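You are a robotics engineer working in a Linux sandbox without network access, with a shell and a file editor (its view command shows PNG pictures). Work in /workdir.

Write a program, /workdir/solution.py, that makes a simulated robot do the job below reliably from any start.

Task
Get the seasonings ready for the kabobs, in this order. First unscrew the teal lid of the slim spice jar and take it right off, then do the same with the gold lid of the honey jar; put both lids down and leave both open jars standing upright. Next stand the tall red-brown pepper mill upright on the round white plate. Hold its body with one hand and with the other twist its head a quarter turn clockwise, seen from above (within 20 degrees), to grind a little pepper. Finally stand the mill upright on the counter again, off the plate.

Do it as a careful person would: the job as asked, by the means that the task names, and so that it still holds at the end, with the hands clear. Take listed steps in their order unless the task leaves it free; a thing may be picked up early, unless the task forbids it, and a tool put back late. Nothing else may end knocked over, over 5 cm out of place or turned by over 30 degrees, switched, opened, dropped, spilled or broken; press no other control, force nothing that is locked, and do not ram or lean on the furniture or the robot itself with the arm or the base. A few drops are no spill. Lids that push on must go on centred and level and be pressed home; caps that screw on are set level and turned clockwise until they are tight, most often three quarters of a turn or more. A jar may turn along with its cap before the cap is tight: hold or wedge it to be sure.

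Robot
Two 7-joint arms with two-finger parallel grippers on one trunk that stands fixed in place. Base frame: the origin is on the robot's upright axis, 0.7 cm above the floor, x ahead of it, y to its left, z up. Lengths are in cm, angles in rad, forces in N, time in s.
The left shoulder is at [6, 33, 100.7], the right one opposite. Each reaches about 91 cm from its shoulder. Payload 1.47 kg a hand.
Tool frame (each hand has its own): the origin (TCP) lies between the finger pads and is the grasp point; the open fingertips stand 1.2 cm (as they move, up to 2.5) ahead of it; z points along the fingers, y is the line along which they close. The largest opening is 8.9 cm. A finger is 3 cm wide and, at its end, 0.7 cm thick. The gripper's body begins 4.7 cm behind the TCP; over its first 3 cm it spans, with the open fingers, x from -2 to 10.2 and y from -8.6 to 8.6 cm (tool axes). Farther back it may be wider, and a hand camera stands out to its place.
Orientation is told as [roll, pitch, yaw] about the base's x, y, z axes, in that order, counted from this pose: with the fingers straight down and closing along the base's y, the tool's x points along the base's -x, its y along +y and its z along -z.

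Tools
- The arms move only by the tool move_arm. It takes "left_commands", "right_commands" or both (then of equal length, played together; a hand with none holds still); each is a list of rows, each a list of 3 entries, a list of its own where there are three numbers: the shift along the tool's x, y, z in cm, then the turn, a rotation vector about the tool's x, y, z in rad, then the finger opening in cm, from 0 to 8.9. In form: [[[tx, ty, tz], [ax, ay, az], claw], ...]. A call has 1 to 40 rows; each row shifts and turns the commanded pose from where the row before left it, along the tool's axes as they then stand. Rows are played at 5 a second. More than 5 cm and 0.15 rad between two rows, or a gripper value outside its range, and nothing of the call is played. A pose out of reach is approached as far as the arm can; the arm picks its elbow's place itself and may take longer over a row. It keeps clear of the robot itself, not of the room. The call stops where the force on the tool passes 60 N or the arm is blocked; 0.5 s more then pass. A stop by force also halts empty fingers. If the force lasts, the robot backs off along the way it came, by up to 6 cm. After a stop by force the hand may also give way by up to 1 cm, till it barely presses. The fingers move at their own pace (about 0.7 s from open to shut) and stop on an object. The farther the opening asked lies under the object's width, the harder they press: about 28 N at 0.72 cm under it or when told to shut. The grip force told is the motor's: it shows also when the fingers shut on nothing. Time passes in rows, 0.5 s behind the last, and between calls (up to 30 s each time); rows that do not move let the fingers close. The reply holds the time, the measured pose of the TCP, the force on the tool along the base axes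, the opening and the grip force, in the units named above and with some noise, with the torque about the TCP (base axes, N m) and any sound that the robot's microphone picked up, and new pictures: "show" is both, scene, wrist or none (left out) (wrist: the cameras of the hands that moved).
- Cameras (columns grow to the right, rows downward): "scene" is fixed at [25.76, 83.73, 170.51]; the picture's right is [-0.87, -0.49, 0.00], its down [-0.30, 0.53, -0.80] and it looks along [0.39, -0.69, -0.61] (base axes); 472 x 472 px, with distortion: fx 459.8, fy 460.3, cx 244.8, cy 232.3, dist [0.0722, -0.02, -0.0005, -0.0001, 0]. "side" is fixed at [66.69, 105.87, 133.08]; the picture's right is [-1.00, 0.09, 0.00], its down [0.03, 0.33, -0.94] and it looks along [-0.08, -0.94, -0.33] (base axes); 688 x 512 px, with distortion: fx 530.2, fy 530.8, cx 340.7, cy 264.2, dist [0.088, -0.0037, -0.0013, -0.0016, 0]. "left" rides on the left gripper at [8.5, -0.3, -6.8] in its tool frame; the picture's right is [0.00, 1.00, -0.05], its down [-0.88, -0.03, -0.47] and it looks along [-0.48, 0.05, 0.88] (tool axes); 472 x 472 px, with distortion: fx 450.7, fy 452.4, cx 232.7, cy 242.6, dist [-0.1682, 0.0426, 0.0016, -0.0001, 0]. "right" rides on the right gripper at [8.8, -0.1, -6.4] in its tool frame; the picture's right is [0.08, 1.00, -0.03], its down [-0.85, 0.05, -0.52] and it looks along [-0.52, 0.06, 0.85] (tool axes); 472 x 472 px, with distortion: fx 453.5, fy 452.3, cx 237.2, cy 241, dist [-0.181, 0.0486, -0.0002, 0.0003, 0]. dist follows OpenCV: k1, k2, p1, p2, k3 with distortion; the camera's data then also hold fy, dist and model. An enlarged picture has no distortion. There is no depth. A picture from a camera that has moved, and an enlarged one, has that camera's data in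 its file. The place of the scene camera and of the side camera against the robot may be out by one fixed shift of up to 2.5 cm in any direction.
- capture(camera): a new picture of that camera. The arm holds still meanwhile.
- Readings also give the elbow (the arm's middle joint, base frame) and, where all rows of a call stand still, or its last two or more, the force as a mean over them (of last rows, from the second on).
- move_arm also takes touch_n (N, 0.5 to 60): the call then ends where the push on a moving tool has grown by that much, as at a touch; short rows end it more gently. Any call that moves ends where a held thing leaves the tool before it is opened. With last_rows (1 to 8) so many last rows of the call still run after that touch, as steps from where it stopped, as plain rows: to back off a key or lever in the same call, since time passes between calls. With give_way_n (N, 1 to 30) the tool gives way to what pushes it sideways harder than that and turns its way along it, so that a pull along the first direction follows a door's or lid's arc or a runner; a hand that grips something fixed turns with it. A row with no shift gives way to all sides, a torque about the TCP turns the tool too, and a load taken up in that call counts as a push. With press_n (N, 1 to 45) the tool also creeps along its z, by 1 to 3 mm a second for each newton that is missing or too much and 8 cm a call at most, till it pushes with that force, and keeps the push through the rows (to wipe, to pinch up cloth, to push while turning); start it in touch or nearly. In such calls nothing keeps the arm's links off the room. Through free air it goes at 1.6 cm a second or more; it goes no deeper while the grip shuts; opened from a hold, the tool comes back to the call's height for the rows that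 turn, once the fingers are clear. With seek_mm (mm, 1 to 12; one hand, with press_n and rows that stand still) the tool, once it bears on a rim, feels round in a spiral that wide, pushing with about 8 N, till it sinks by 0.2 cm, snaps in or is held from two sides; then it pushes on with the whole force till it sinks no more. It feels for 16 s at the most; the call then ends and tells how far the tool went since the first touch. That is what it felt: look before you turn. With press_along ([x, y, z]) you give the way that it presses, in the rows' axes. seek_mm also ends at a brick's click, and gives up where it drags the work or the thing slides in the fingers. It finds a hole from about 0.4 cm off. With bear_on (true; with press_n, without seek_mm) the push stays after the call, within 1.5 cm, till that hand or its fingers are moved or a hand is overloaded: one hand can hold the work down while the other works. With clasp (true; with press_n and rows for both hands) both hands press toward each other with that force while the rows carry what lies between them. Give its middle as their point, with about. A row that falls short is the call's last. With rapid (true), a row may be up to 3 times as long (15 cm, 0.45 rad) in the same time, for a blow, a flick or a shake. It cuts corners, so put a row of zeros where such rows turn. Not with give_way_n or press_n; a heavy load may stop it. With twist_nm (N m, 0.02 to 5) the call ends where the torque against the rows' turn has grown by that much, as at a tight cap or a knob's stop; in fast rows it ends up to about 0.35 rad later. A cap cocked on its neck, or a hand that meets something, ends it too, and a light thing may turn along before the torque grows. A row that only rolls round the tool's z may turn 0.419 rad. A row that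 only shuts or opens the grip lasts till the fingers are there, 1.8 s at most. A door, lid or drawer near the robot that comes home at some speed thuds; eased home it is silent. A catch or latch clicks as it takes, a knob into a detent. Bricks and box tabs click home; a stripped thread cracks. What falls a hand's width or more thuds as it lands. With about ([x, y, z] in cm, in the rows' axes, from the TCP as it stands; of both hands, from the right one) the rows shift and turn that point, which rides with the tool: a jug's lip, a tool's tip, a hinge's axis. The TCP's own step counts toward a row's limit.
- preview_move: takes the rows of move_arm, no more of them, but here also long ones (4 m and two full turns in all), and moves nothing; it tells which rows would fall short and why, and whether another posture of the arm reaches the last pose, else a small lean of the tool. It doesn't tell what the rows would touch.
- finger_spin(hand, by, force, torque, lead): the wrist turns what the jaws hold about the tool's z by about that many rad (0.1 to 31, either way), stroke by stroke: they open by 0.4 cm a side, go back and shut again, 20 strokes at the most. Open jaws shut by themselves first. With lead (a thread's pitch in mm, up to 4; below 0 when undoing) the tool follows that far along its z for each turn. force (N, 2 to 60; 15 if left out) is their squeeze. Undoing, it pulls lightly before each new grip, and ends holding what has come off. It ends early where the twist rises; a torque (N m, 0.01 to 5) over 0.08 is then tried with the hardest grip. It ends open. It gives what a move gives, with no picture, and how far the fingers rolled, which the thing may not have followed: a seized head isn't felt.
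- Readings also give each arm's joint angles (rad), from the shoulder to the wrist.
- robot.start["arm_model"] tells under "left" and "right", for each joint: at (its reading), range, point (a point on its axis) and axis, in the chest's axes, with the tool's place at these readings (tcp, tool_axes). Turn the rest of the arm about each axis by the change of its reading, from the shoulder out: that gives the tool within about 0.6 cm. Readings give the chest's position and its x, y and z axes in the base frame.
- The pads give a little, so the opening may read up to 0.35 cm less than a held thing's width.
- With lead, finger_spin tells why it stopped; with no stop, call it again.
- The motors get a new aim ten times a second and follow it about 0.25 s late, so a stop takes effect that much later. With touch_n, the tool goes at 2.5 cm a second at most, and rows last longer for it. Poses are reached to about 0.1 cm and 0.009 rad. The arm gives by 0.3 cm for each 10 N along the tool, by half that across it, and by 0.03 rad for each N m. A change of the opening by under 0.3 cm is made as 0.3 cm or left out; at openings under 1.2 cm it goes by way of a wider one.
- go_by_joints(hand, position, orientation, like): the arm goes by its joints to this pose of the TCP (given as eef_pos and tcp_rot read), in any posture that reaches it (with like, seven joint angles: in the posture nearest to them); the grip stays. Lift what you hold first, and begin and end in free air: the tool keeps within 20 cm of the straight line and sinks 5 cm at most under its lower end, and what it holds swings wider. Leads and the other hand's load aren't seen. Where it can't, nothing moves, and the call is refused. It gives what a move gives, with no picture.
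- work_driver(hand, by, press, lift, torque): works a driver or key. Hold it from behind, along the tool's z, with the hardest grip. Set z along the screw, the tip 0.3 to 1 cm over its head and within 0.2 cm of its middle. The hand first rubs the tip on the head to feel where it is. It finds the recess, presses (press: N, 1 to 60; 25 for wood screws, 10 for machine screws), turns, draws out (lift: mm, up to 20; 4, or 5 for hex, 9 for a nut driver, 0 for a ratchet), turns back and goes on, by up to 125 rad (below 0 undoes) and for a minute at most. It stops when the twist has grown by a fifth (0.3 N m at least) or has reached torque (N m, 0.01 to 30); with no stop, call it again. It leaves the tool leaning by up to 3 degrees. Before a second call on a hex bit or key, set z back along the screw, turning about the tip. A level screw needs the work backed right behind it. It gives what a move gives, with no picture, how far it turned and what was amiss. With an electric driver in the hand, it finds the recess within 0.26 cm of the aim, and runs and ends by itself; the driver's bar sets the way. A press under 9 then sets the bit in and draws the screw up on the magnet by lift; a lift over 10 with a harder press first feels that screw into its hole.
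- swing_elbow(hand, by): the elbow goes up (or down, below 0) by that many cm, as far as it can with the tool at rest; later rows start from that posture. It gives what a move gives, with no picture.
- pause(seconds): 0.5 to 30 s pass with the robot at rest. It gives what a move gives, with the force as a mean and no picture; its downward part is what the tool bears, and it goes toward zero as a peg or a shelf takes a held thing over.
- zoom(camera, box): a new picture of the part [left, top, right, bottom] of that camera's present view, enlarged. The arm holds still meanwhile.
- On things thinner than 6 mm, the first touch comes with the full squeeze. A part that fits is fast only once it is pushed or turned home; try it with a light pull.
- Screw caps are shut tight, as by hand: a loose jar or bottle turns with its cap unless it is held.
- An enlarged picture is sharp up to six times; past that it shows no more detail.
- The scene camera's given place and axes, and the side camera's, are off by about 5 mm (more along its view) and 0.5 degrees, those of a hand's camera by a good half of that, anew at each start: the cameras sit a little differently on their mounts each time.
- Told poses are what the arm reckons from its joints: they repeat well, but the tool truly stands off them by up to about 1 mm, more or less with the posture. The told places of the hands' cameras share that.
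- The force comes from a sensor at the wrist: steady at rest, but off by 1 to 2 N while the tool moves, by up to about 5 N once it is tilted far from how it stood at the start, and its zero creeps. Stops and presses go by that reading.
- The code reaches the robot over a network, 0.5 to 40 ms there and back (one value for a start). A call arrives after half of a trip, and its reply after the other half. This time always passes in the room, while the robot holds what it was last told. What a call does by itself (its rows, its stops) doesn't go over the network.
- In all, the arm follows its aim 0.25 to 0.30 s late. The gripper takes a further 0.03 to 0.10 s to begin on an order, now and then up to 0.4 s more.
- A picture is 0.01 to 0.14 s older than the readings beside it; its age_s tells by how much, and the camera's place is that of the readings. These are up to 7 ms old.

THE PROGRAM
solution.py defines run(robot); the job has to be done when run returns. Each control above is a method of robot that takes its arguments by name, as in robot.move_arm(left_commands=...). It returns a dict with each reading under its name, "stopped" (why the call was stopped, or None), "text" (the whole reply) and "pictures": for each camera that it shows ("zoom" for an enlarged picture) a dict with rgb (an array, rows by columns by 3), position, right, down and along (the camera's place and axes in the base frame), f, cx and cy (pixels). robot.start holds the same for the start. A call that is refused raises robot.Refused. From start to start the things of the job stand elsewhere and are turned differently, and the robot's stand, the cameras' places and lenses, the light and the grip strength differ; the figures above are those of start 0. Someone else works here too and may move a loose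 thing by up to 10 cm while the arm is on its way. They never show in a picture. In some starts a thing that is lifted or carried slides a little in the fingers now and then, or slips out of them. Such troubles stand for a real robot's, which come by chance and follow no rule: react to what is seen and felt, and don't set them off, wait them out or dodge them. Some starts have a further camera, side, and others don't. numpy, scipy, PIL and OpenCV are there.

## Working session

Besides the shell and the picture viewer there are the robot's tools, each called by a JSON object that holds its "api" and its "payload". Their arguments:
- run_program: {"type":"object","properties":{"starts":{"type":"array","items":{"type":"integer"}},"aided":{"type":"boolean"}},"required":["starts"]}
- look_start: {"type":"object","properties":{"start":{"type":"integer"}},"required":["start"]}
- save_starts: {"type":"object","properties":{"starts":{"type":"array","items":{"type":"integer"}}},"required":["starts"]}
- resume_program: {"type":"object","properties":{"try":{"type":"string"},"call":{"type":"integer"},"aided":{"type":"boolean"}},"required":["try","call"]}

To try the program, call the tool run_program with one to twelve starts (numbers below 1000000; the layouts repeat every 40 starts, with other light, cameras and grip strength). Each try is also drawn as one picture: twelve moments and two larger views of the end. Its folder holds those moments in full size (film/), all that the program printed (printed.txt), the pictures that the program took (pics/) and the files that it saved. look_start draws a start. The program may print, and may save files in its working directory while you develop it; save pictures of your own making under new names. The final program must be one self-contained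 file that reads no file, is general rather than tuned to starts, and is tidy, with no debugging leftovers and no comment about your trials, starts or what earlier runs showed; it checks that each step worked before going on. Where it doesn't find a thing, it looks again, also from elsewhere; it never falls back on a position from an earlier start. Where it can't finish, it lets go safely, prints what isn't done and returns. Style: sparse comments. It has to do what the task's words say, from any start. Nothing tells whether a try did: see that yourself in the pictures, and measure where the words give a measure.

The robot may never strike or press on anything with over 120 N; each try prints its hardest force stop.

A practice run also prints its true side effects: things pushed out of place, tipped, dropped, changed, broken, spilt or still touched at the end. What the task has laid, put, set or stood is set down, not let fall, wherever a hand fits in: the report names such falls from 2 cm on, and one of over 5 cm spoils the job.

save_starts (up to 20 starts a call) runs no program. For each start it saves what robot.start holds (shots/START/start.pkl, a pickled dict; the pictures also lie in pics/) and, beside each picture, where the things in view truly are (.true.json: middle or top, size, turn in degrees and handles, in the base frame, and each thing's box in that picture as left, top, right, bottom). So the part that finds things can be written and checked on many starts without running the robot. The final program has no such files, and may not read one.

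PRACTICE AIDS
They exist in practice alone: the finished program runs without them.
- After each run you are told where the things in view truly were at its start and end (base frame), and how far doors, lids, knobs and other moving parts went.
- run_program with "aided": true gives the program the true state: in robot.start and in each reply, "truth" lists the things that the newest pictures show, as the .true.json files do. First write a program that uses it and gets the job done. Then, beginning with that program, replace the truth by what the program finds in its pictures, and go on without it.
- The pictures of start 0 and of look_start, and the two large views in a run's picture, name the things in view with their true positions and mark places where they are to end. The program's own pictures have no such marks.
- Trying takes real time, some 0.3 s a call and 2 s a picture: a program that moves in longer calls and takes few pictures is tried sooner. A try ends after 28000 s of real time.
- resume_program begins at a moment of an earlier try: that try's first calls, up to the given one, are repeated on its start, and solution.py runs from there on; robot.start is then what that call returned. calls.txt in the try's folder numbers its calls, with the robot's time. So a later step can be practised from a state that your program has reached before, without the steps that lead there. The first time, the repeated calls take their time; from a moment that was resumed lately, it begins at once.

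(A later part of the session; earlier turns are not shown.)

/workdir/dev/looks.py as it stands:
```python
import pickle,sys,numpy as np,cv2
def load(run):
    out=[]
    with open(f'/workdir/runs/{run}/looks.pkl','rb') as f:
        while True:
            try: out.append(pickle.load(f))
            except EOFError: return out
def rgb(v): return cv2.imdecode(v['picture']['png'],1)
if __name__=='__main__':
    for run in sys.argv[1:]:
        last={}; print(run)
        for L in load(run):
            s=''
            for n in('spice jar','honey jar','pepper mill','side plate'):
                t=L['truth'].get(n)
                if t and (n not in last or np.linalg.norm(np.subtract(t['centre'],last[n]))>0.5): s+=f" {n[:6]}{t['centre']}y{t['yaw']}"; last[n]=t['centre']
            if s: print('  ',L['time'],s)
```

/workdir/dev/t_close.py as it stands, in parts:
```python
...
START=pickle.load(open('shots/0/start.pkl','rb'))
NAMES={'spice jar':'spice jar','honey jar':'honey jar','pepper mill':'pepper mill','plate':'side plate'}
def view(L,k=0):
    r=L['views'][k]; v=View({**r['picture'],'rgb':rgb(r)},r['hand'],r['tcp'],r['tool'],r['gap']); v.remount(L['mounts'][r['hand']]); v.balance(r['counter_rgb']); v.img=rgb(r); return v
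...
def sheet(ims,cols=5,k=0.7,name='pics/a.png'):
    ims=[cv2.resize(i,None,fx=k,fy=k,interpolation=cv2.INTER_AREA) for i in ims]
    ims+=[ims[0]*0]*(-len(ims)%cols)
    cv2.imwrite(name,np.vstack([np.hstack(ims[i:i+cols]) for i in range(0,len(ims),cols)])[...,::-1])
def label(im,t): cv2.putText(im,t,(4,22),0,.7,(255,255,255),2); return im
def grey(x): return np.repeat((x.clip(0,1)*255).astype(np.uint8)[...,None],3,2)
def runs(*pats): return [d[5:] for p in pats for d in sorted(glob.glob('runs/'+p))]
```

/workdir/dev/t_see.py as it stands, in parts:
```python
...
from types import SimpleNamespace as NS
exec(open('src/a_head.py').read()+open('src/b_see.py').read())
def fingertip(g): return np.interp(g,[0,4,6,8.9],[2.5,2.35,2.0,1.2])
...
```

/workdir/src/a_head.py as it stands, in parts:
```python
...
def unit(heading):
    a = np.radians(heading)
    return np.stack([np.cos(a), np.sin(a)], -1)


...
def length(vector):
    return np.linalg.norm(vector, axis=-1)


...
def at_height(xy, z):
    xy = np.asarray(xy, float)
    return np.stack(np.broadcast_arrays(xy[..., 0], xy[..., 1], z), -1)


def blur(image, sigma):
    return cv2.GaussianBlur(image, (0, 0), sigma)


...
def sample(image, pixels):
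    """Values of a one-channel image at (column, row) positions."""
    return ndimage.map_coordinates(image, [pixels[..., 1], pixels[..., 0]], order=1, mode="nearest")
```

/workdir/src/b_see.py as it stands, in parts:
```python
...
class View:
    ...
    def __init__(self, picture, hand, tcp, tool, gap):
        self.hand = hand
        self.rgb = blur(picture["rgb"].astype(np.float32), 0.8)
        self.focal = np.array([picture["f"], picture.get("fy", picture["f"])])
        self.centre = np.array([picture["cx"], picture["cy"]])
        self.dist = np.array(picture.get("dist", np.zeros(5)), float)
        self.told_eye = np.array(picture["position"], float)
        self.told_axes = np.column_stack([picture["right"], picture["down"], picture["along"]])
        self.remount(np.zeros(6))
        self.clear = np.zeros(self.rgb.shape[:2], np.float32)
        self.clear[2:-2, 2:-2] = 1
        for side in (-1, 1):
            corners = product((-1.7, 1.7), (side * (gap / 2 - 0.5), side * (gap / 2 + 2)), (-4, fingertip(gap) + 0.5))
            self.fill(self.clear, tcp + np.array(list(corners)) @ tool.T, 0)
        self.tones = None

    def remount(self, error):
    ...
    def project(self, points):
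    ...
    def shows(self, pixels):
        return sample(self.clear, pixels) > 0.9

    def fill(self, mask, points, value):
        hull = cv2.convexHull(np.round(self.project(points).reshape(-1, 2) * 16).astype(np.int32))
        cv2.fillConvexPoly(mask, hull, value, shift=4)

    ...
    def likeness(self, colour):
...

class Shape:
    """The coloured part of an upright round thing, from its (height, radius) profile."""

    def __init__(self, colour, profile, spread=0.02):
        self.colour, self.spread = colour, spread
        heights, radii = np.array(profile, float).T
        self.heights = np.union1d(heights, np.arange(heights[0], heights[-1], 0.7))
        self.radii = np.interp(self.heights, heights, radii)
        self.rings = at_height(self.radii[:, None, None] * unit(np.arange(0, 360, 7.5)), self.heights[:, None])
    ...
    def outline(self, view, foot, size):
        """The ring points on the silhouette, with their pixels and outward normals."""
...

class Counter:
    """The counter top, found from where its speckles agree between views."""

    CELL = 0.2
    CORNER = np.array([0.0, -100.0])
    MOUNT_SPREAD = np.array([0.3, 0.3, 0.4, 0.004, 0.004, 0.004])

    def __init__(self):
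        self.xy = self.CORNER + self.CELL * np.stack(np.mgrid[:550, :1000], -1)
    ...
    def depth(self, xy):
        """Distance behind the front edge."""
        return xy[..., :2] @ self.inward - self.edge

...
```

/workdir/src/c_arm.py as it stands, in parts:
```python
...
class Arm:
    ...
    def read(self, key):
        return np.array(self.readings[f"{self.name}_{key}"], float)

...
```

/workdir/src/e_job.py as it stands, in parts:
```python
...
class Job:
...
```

View /workdir/pics/a.png

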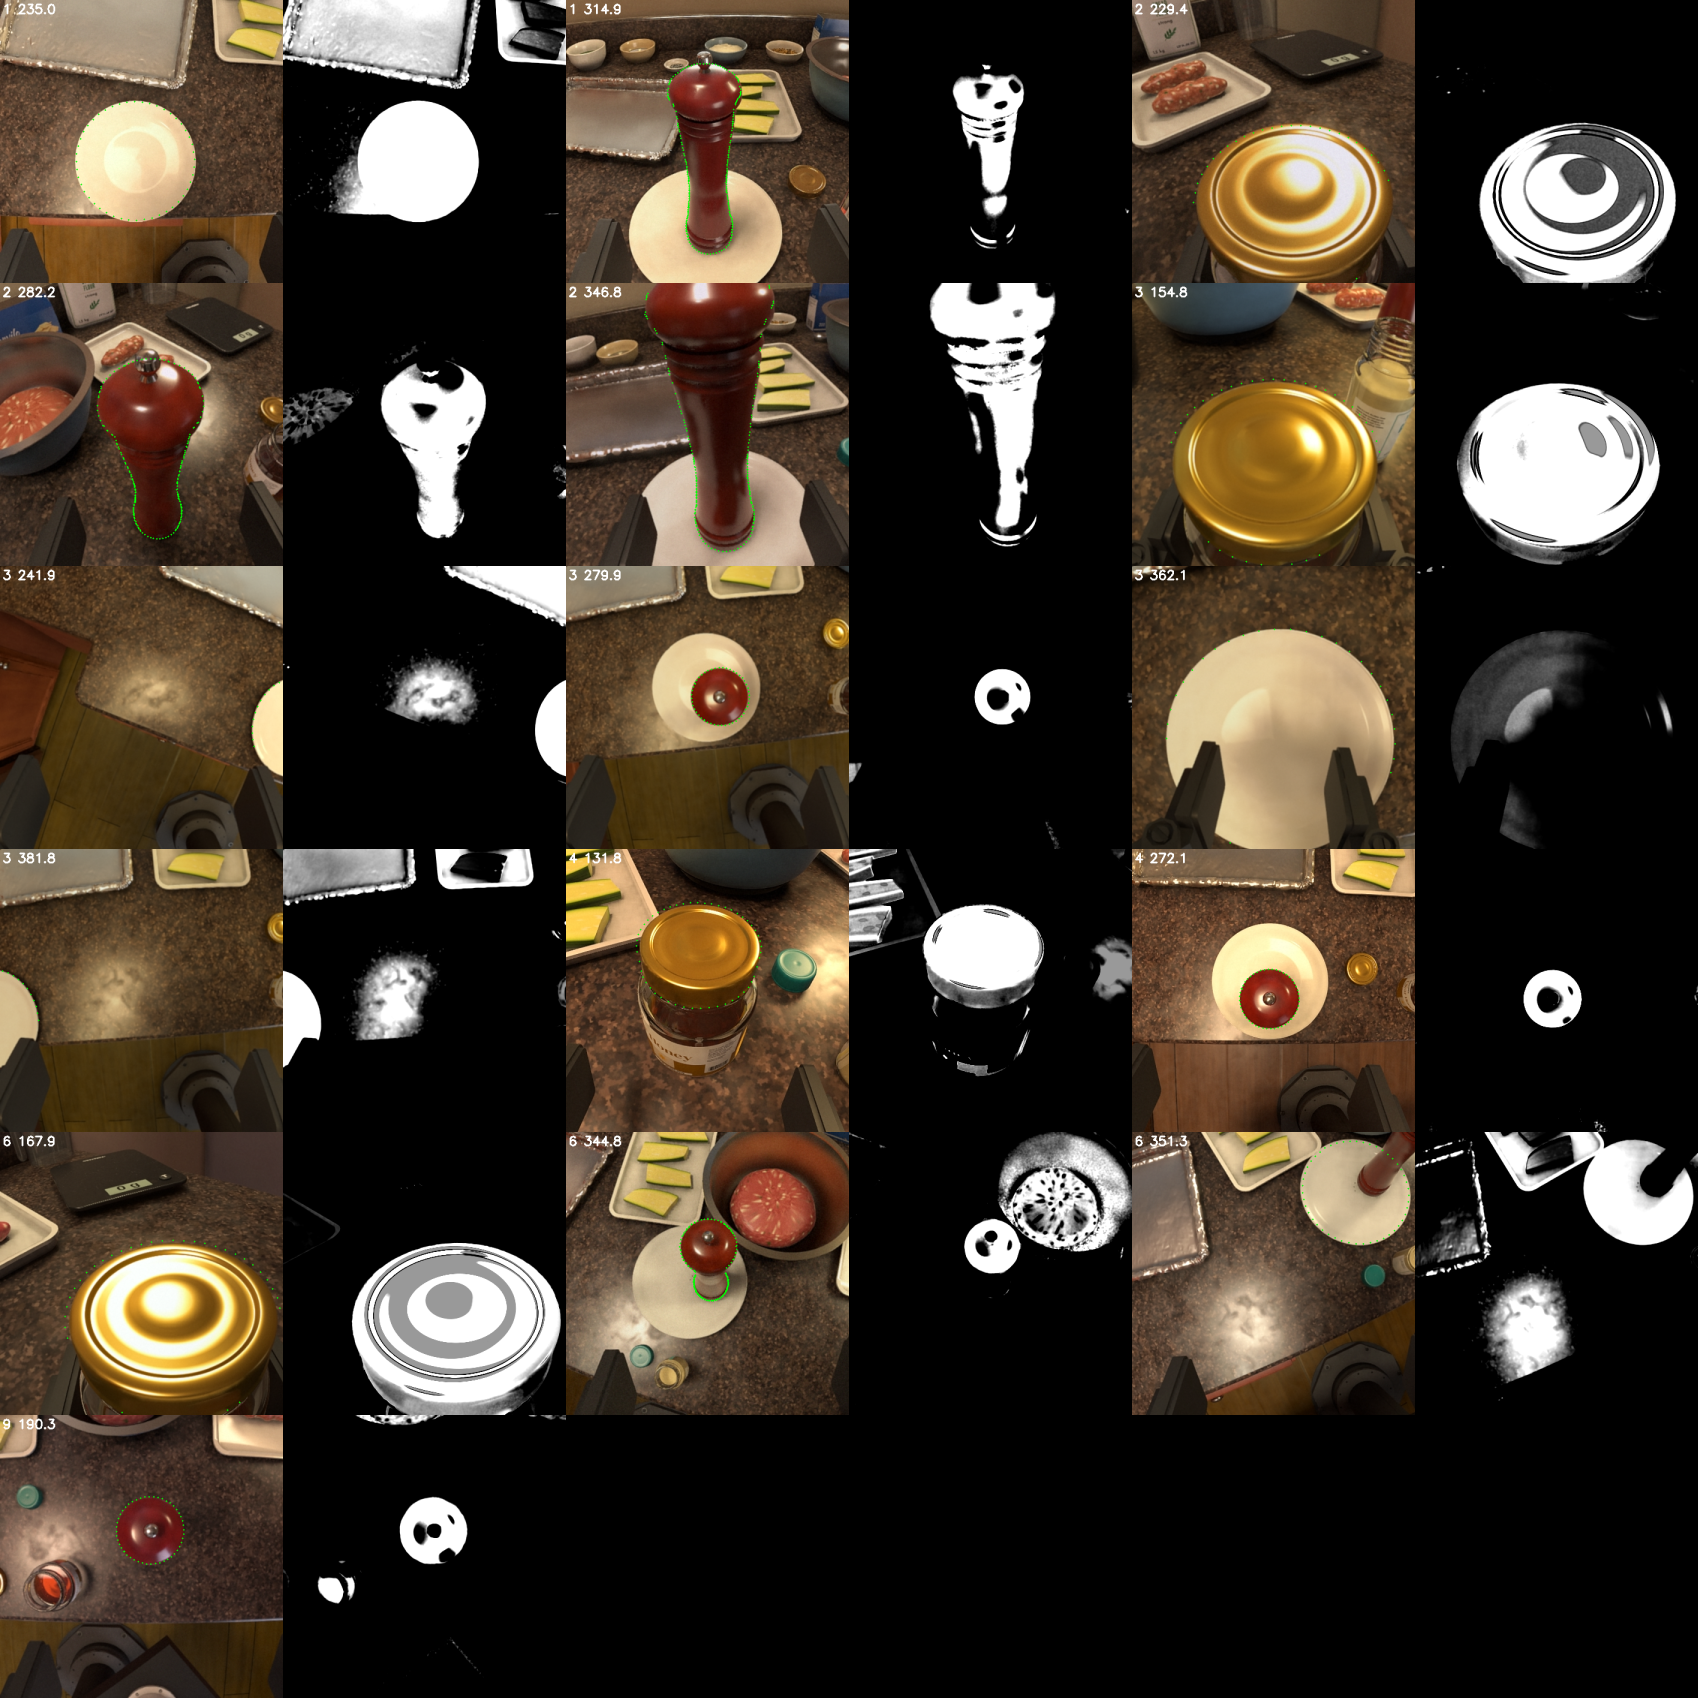

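```bash
cd /workdir && export OMP_NUM_THREADS=1 OPENBLAS_NUM_THREADS=1 && cp -r src src_v1 && cat > /tmp/d3.py <<'EOF'
exec(open('dev/t_close.py').read())
SP=Shape('white',[(0,2.1),(0.3,2.15),(7.6,2.15),(8.5,1.75),(10,1.72)]); HO=Shape('red',[(0,3.3),(0.5,3.5),(7.1,3.5),(8.3,2.75),(9.6,2.72)])
out={'spice jar':[],'honey jar':[]}
for run in runs('009_*'):
    for L in load(run):
        if len(L['views'])>1: continue
        for n,sh in(('spice jar',SP),('honey jar',HO)):
            if n in L['opened']:
                t=L['truth'][n]; r=L['views'][0]['picture']; d=np.array(t['centre'])-r['position']
                if d@r['along']/length(d)>0.93: out[n].append((length(d),L,sh,t))
ims=[]
for n in out:
    o=sorted(out[n],key=lambda e:e[0]); print(len(o))
    for d,L,sh,t in o[:3]+o[3::len(o)//4][:3]:
        v=view(L); foot=np.r_[t['centre'][:2],t['foot_top_z'][0]]
        c=v.project(foot+[0,0,5]); k=330/(13*450/d); M=np.array([[k,0,165-k*c[0]],[0,k,190-k*c[1]]])
        im=cv2.warpAffine(v.img,M,(330,380),flags=cv2.INTER_CUBIC)
        for p in sh.outline(v,foot,1)[1]: cv2.circle(im,tuple(int(round(x)) for x in M@[*p,1]),1,(0,255,0),-1)
        ims.append(im)
sheet(ims,6,1)
EOF
python /tmp/d3.py
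```

```text
16
8
```

View /workdir/pics/a.png

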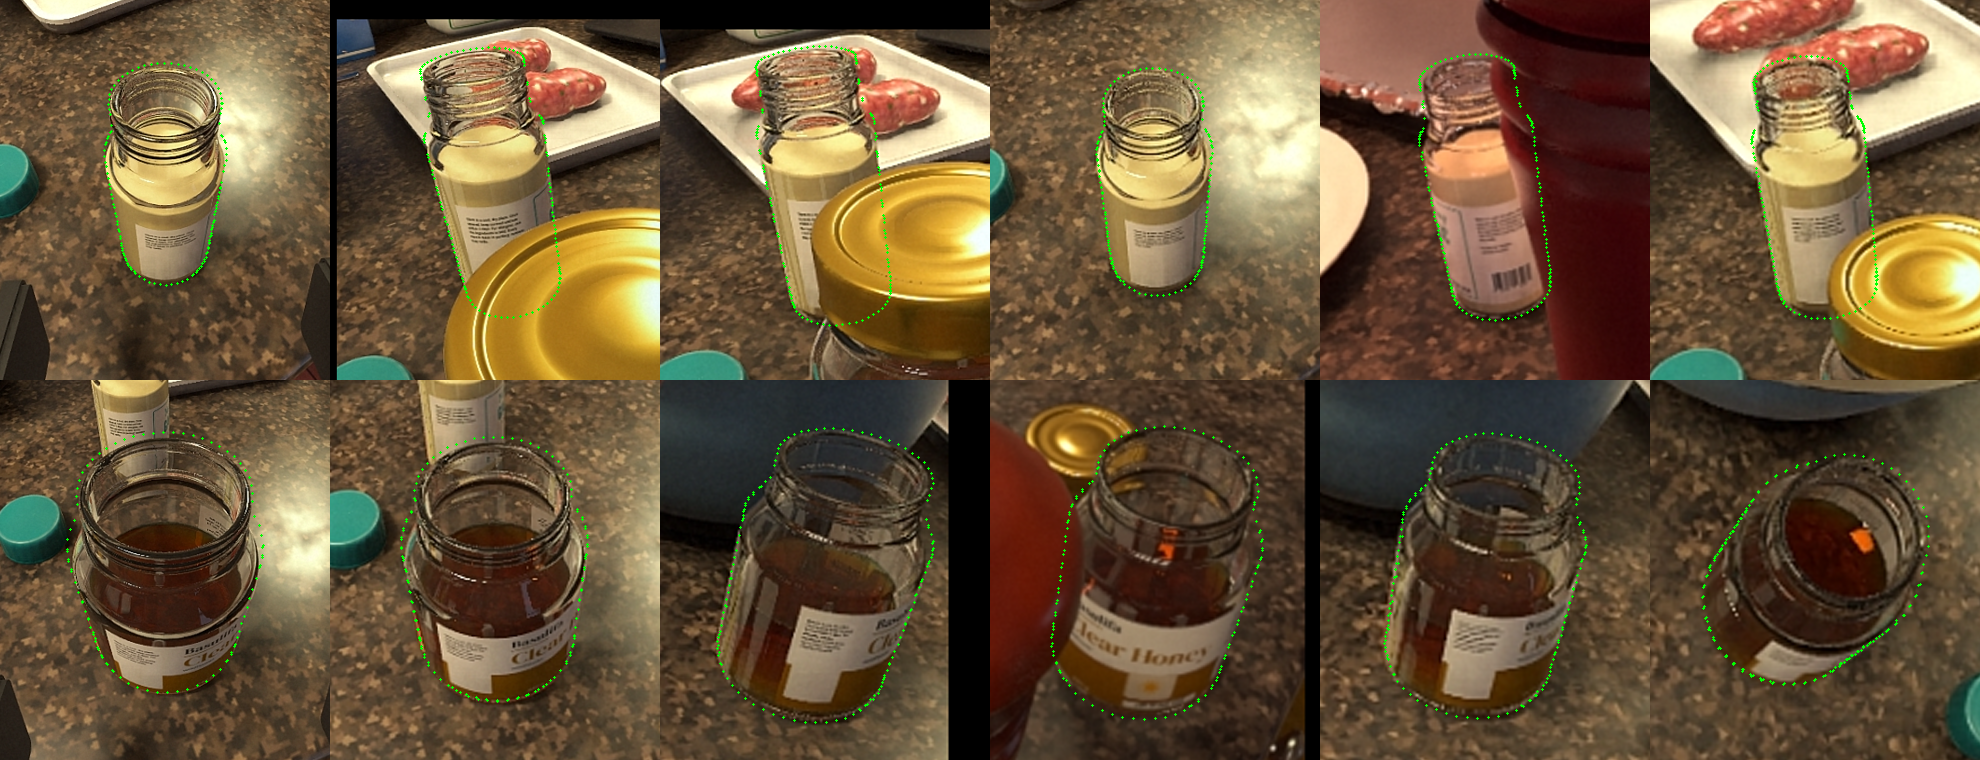

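```bash
cd /workdir && export OMP_NUM_THREADS=1 OPENBLAS_NUM_THREADS=1 && python - <<'EOF'
p='src/b_see.py'; s=open(p).read()
a=s.index('class Shape:'); b=s.index('class Counter:')
s=s[:a].rstrip('\n')+'''

    def edges(self, scale):
        """The two components of clean, oriented edges, for things seen at this many pixels per cm."""
        level = int(np.clip(np.log(scale / 8) / np.log(1.5), 0, 5))
        if level not in self.edge_maps:
            sigma = 0.6 * 1.5 ** level
            tones = blur(np.dstack(self.tones) * np.float32([2, 1, 1]), sigma)
            u, v = (cv2.Sobel(tones, -1, dx, 1 - dx, scale=(sigma + 0.8) / 3) for dx in (1, 0))
            uu, vv, uv = (blur(term.sum(-1), 1.6 * sigma) for term in (u * u, v * v, u * v))
            self.edge_maps[level] = np.stack([uu - vv, 2 * uv]) / (uu + vv + EDGE_C * np.sqrt(uu + vv) + 1e-4)
        return self.edge_maps[level]


EDGE_C = 0.2


class Shape:
    """An upright round thing, from its (height, radius) profile; glass has no colour."""

    def __init__(self, colour, profile, spread=0.015):
        self.colour, self.spread = colour, spread
        heights, radii = np.array(profile, float).T
        self.heights = np.union1d(heights, np.arange(heights[0], heights[-1], 0.5))
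        self.radii = np.interp(self.heights, heights, radii)
        self.rings = at_height(self.radii[:, None, None] * unit(np.arange(0, 360, 6)), self.heights[:, None])

    def hides(self, eye, points):
        """Whether the lines of sight to these points, both taken from the foot, meet the shape."""
        ways = points - eye[:, None]
        shares = (self.heights[::4] - eye[:, None, 2:]) / (ways[..., 2:] - 1e-6)
        crossings = eye[:, None, None, :2] + shares[..., None] * ways[:, :, None, :2]
        return (length(crossings) < 1.15 * self.radii[::4]).any(-1)

    def votes(self, views, feet):
        """How well the colour fills the shape, and ends with it, with its foot at each of these places."""
        levels = np.unique(np.linspace(len(self.heights) - 1, 0, 1 + len(self.heights) // 8).astype(int))
        inner, outer = (self.rings[levels, ::5].reshape(-1, 3) * [k, k, 1] for k in (0.7, 1.35))
        total, weight = np.zeros(len(feet)), np.full(len(feet), 0.2)
        for view in views:
            like = blur(view.likeness(self.colour), 1.5)
            near = np.flatnonzero(view.shows(view.project(feet[:, None] + inner[::6])).any(1))
            inside, outside = (view.project(feet[near, None] + points) for points in (inner, outer))
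            seen, beside = view.shows(inside), view.shows(outside) & ~self.hides(view.eye - feet[near], outer)
            spill = (beside * sample(like, outside)).sum(1) / (beside.sum(1) + 0.1)
            total[near] += (seen * sample(like, inside)).mean(1) * (1 - 0.9 * spill)
            weight[near] += seen.mean(1)
        return total / weight

    def outline(self, view, foot, size):
        """Points spread evenly along the silhouette in sight, with their pixels and outward normals."""
        rings = foot + self.rings * [size, size, 1]
        mask = np.zeros(view.clear.shape, np.uint8)
        for k in range(max(len(rings) - 1, 1)):
            view.fill(mask, rings[k:k + 2], 1)
        border = np.vstack([np.zeros((1, 1, 2)), *cv2.findContours(mask, cv2.RETR_EXTERNAL, cv2.CHAIN_APPROX_NONE)[0]])
        border = border[np.linspace(0, len(border) - 1, 100).astype(int), 0]
        pixels = view.project(rings).reshape(-1, 2)
        picked = cKDTree(pixels).query(border[view.shows(border)])[1]
        soft, pixels = blur(np.float32(mask), 2.5), pixels[picked]
        normals = np.stack([sample(soft, pixels - d) - sample(soft, pixels + d) for d in np.eye(2)], -1)
        return self.rings.reshape(-1, 3)[picked], pixels, normals / (length(normals)[:, None] + 1e-6)

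    def agreement(self, views, state, steps):
        """How well the silhouette lies on edges, for each step from this (x, y, z, size)."""
        states, total, count = (state + steps)[:, None], np.zeros(len(steps)), 0
        for view in views:
            points, _, normals = self.outline(view, state[:3], state[3])
            if len(points) < 10:
                continue
            scale = view.focal[0] / length(state[:3] + points - view.eye)
            pixels = view.project(states[..., :3] + points + (states[..., 3:] - 1) * points * [1, 1, 0])
            straight, slanted = (sample(part, pixels) for part in view.edges(np.median(scale)))
            score = straight * (normals[:, 0] ** 2 - normals[:, 1] ** 2) + slanted * 2 * normals.prod(1)
            if self.colour:
                like, out = blur(view.likeness(self.colour), 1), normals * (0.3 * scale[:, None] + 1)
                score *= (1 - 0.7 * sample(like, pixels + out)) * (0.7 + 0.3 * sample(like, pixels - out))
            total, count = total + score.sum(1), count + len(points)
        return total / max(count, 55)

    def fit(self, views, foot):
        """Lays the silhouette on the pictures' edges: gives the agreement, the foot and the size."""
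        views = [view for view in views if view.shows(view.project(foot + self.rings[::4, ::5])).any()]
        start = state = np.r_[foot, 1.0]
        wide, few, three = np.linspace(-1.5, 1.5, 21), np.linspace(-1, 1, 5), np.arange(-1, 2)
        sizes = self.spread * few if self.spread > 0.02 else [0]
        for axes in [(wide, wide, [0], sizes)] + [(k * few, k * few, k / 2 * three, k / 20 * three) for k in (0.3, 0.2, 0.08)]:
            steps = np.array(list(product(*axes)))
            strain = ((state + steps - start) / [25, 25, 2, 9 * self.spread]) ** 2
            scores = self.agreement(views, state, steps) - strain.sum(1)
            state = state + steps[scores.argmax()]
        return scores.max(), state[:3], state[3]

    def candidates(self, views, feet):
        votes = self.votes(views, feet) if self.colour else 0.6 - length(feet - feet[0]) / 60
        for _ in range(3 if self.colour else 60):
            k = votes.argmax()
            if votes[k] < 0.12:
                break
            yield (votes[k], *self.fit(views, feet[k]))
            votes[length(feet - feet[k]) < (max(2.5, self.radii.max() / 2) if self.colour else 2.5)] = 0


'''+s[b:]
s=s.replace("        self.tones = None\n","        self.tones, self.edge_maps = None, {}\n")
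open(p,'w').write(s)
EOF
cat > dev/t_fit.py <<'EOF'
exec(open('dev/t_close.py').read())
SP=Shape(None,[(0.1,2.0),(0.4,2.13),(7.0,2.13),(8.0,1.6),(9.9,1.6)]); HO=Shape(None,[(0.1,3.2),(0.6,3.47),(6.6,3.47),(7.8,2.6),(9.5,2.6)])
J=Job(NS(start=START))
def one(run):
    out=[]
    for i,L in enumerate(load(run)):
        vs=[view(L,k) for k in range(len(L['views']))]
        K=J.counter; K.z,K.inward,K.edge=L['z'],L['inward'],L['edge']
        for th in J.things[:4]:
            t=L['truth'].get(NAMES[th.name]); op=th.name in L['opened']
            if not t: continue
            d=np.array(t['centre'])-vs[0].eye
            if len(vs)==1 and not(th.name==L['name'] and d@vs[0].axes[:,2]/length(d)>0.87 or op and d@vs[0].axes[:,2]/length(d)>0.93): continue
            th.floor=0.65*(th is J.mill and t['foot_top_z'][0]-L['truth']['long counter']['top'][2]>0.3) if 'long counter' in L['truth'] else L['floor']*(th is J.mill)
            sh,h=th.mark
            if op: sh,h=(SP if th is J.spice else HO),0
            P=K.xy[::4,::4].reshape(-1,2); dd=K.depth(P); P=P[(dd>0)&(dd<45)]
            if len(vs)==1: c=t['centre'][:2]+np.random.default_rng(i).uniform(-.5,.5,2); P=np.vstack([c,P[length(P-c)<(13 if not op else 6)]])
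            t0=time.process_time(); C=list(sh.candidates(vs,at_height(P,K.z+h)))
            out.append((run,i,L['time'],th.name+' open'*op+' plate'*(th.floor>0)+' survey'*(len(vs)>1),length(d),[(v,s,length(f[:2]-t['centre'][:2]),f[2]-K.z-h,z) for v,s,f,z in C],time.process_time()-t0))
    return out
if __name__=='__main__':
    from multiprocessing import Pool
    with Pool(2) as p: R=sum(p.map(one,runs(*sys.argv[1:])),[])
    pickle.dump(R,open('/tmp/fits.pkl','wb'))
    np.set_printoptions(precision=2,suppress=True,linewidth=200)
    for n in sorted({r[3] for r in R}):
        Q=[r for r in R if r[3]==n]; T=[];F=[]
        for r in Q:
            good=[c for c in r[5] if c[2]<1]; g=max(good,key=lambda c:c[1]) if good else (0,0,9,0,1); T.append(g)
            bad=[c for c in r[5] if c[2]>=1]; b=max(bad,key=lambda c:c[1]) if bad else (0,0,9,0,1); F.append(b)
            if g[2]>0.4 or b[1]>g[1]-0.1: print('    !',r[0],r[1],r[2],'d%.0f'%r[4],np.array(g),np.array(b))
        T=np.array(T);F=np.array(F); pc=lambda x,q:np.percentile(x,q)
        print(n,len(Q),'votes',pc(T[:,0],[0,10,50]),'score',pc(T[:,1],[0,10,50]),'err',pc(T[:,2],[50,90,100]),'dz %.2f size %.3f'%(np.median(T[:,3]),np.median(T[:,4])),'FALSE votes',pc(F[:,0],[100]),'score',pc(F[:,1],[90,100]),'cpu %.1f'%np.mean([r[6] for r in Q]))
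EOF
time python dev/t_fit.py '009_*'
```

```text
    ! 009_start2 9 160.0 d17 [ 0.28  0.59  0.41 -0.15  1.  ] [ 0.21  0.16  4.81 -0.04  1.  ]
    ! 009_start2 12 224.7 d29 [ 0.42  0.57  0.47 -0.06  0.99] [ 0.19  0.29  5.43 -0.05  0.99]
    ! 009_start2 13 226.7 d17 [ 0.31  0.6   0.53 -0.05  1.  ] [0 0 9 0 1]
    ! 009_start2 14 229.4 d12 [ 0.57  0.68  0.42 -0.19  0.99] [ 0.31  0.26  1.52 -0.04  1.  ]
    ! 009_start9 8 130.6 d12 [ 0.78  0.5   0.38 -0.15  0.99] [ 0.41  0.41 10.65 -0.    1.  ]
honey jar 42 votes [0.27 0.43 0.79] score [0.5  0.53 0.64] err [0.16 0.37 0.53] dz -0.15 size 0.992 FALSE votes [0.72] score [0.36 0.48] cpu 0.1
honey jar open 7 votes [0.6 0.6 0.6] score [0.42 0.45 0.53] err [0.12 0.19 0.21] dz -0.04 size 1.000 FALSE votes [0.56] score [0.45 0.46] cpu 0.3
    ! 009_start1 0 38.1 d45 [0 0 9 0 1] [ 0.59  0.19  7.02 -0.    1.  ]
    ! 009_start3 0 35.1 d44 [0 0 9 0 1] [ 0.53  0.29 34.19 -0.    1.  ]
honey jar survey 8 votes [0.   0.   0.71] score [0.   0.   0.65] err [0.21 9.   9.  ] dz -0.00 size 0.990 FALSE votes [0.64] score [0.34 0.37] cpu 0.3
pepper mill 20 votes [0.3  0.7  0.76] score [0.63 0.64 0.72] err [0.11 0.19 0.31] dz -0.04 size 1.000 FALSE votes [0.59] score [0.3  0.44] cpu 0.2
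    ! 009_start2 21 311.9 d14 [0.6  0.68 0.47 0.   1.  ] [ 0.58  0.66  1.5  -0.01  1.  ]
    ! 009_start2 23 346.8 d18 [0 0 9 0 1] [ 0.53  0.22  2.57 -0.21  1.  ]
    ! 009_start3 21 307.4 d15 [ 0.58  0.69  0.31 -0.09  1.  ] [ 0.66  0.64  1.38 -0.01  1.  ]
    ! 009_start4 21 301.7 d15 [ 0.42  0.69  0.41 -0.04  1.  ] [ 0.59  0.63  1.43 -0.01  1.  ]
    ! 009_start6 17 284.0 d15 [0.64 0.68 0.4  0.   1.  ] [ 0.63  0.65  1.44 -0.06  1.  ]
pepper mill plate 39 votes [0.   0.43 0.57] score [0.   0.57 0.65] err [0.11 0.36 9.  ] dz -0.06 size 0.996 FALSE votes [0.66] score [0.59 0.66] cpu 0.2
pepper mill survey 8 votes [0.73 0.78 0.81] score [0.75 0.76 0.77] err [0.1  0.26 0.26] dz 0.00 size 1.000 FALSE votes [0.53] score [0.19 0.21] cpu 2.5
    ! 009_start1 12 237.3 d21 [0.73 0.53 0.91 0.04 0.95] [0.52 0.05 5.73 0.   1.01]
    ! 009_start2 17 276.2 d47 [ 0.76  0.62  0.43 -0.29  1.  ] [ 0.5   0.06  9.31 -0.04  0.97]
    ! 009_start2 24 364.3 d46 [ 0.67  0.51  0.42 -0.06  0.97] [0.54 0.09 8.69 0.   1.02]
    ! 009_start25 14 239.7 d22 [ 0.6   0.64  0.48 -0.01  0.98] [ 0.42  0.04 13.69  0.    0.99]
    ! 009_start6 28 399.9 d22 [0.68 0.54 0.56 0.29 0.98] [0.55 0.19 1.02 0.06 1.03]
plate 49 votes [0.12 0.67 0.76] score [0.46 0.58 0.7 ] err [0.1  0.34 0.91] dz 0.01 size 1.004 FALSE votes [0.7] score [0.19 0.48] cpu 0.2
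    ! 009_start1 0 38.1 d49 [0.81 0.29 0.65 0.15 0.99] [ 0.71  0.3  31.74 -0.04  0.96]
    ! 009_start25 0 33.9 d56 [ 0.86  0.43  0.61 -0.11  1.05] [ 0.87  0.38 36.08 -0.04  0.96]
    ! 009_start6 0 33.8 d57 [0.84 0.46 0.47 0.19 1.  ] [ 0.84  0.35 93.22  0.04  0.96]
plate survey 8 votes [0.81 0.81 0.87] score [0.29 0.39 0.66] err [0.22 0.62 0.65] dz 0.05 size 1.000 FALSE votes [0.89] score [0.37 0.38] cpu 0.7
spice jar 40 votes [0.27 0.77 0.83] score [0.64 0.78 0.84] err [0.13 0.21 0.25] dz -0.11 size 0.996 FALSE votes [0.33] score [0.2  0.53] cpu 0.1
    ! 009_start25 12 174.1 d20 [0.6  0.35 0.1  0.11 1.  ] [0.55 0.39 4.49 0.   1.  ]
    ! 009_start6 20 344.8 d43 [0.6  0.49 0.11 0.04 1.01] [ 0.51  0.55  6.31 -0.04  0.99]
spice jar open 16 votes [0.6 0.6 0.6] score [0.35 0.39 0.55] err [0.1  0.28 0.38] dz 0.04 size 1.004 FALSE votes [0.56] score [0.48 0.55] cpu 0.3
spice jar survey 8 votes [0.79 0.8  0.86] score [0.78 0.79 0.81] err [0.12 0.18 0.21] dz -0.05 size 0.996 FALSE votes [0.39] score [0.26 0.37] cpu 0.4
real	0m35.579s
user	1m4.371s
sys	0m2.684s
```

```bash
cd /workdir && export OMP_NUM_THREADS=1 OPENBLAS_NUM_THREADS=1 && cat > dev/v_fit.py <<'EOF'
import sys; A=sys.argv[1:]; sys.argv=['x']; src=open('dev/t_fit.py').read(); exec(src[:src.index("if __name__")])
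ims=[]
for a in A:
    run,i,n=a.split(':'); L=load(run)[int(i)]; th=[t for t in J.things if t.name.startswith(n)][0]; t=L['truth'][NAMES[th.name]]
    vs=[view(L,k) for k in range(len(L['views']))]; th.floor=L['floor']*(th is J.mill); sh,h=th.mark
    if th.name in L['opened']: sh,h=(SP if th is J.spice else HO),0
    foot=np.r_[t['centre'][:2],L['z']+h]; s,f,z=sh.fit(vs,foot); print(a,sh.votes(vs,foot[None]) if sh.colour else '',s,f-foot,z,t['size'])
    for v in sorted(vs,key=lambda v:length(v.project(foot)-236))[:2]:
        d=length(v.eye-foot); c=v.project(foot+[0,0,sh.heights.mean()]); k=400/(max(3*sh.radii.max(),1.3*np.ptp(sh.heights))*450/d); M=np.array([[k,0,200-k*c[0]],[0,k,200-k*c[1]]])
        im=cv2.warpAffine(v.img,M,(400,400),flags=cv2.INTER_CUBIC)
        for ft,sz,col in((foot,t['size'][0]/19.2 if th is J.plate else 1,(0,255,0)),(f,z,(255,0,255))):
            for p in sh.outline(v,ft,sz)[1]: cv2.circle(im,tuple(int(round(x)) for x in M@[*p,1]),1,col,-1)
        ims+=[label(im,a[9:]),cv2.warpAffine(grey(v.likeness(sh.colour or 'red'))//2+(grey(length(np.moveaxis(v.edges(450/d),0,-1)))*[.5,0,0]).astype(np.uint8),M,(400,400))]
sheet(ims,6,.8)
EOF
python dev/v_fit.py 009_start1:12:pl 009_start2:17:pl 009_start2:13:ho 009_start1:0:ho 009_start3:0:ho 009_start1:0:pl
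```

```text
009_start1:12:pl [0.49022486] 0.849748732467562 [0.   0.   0.04] 1.021 [19.7, 19.4, 1.9]
009_start2:17:pl [0.72248468] 0.7458354179344009 [ 0.06 -0.15 -0.06] 0.981 [18.8, 18.5, 2.0]
009_start2:13:ho [0.45606813] 0.5963368553492941 [ 0.36 -0.4  -0.06] 1.0 [7.0, 7.0, 9.6]
009_start1:0:ho [0.53191469] 0.5009089607299679 [-0.15 -0.24 -0.04] 0.989 [7.0, 7.0, 9.6]
009_start3:0:ho [0.34982738] 0.575466734788214 [ 0.11 -0.15 -0.04] 0.991 [7.0, 7.0, 9.6]
009_start1:0:pl [0.6896017] 0.723453036185217 [ 0.   -0.11  0.06] 1.019 [19.7, 19.4, 1.9]
```

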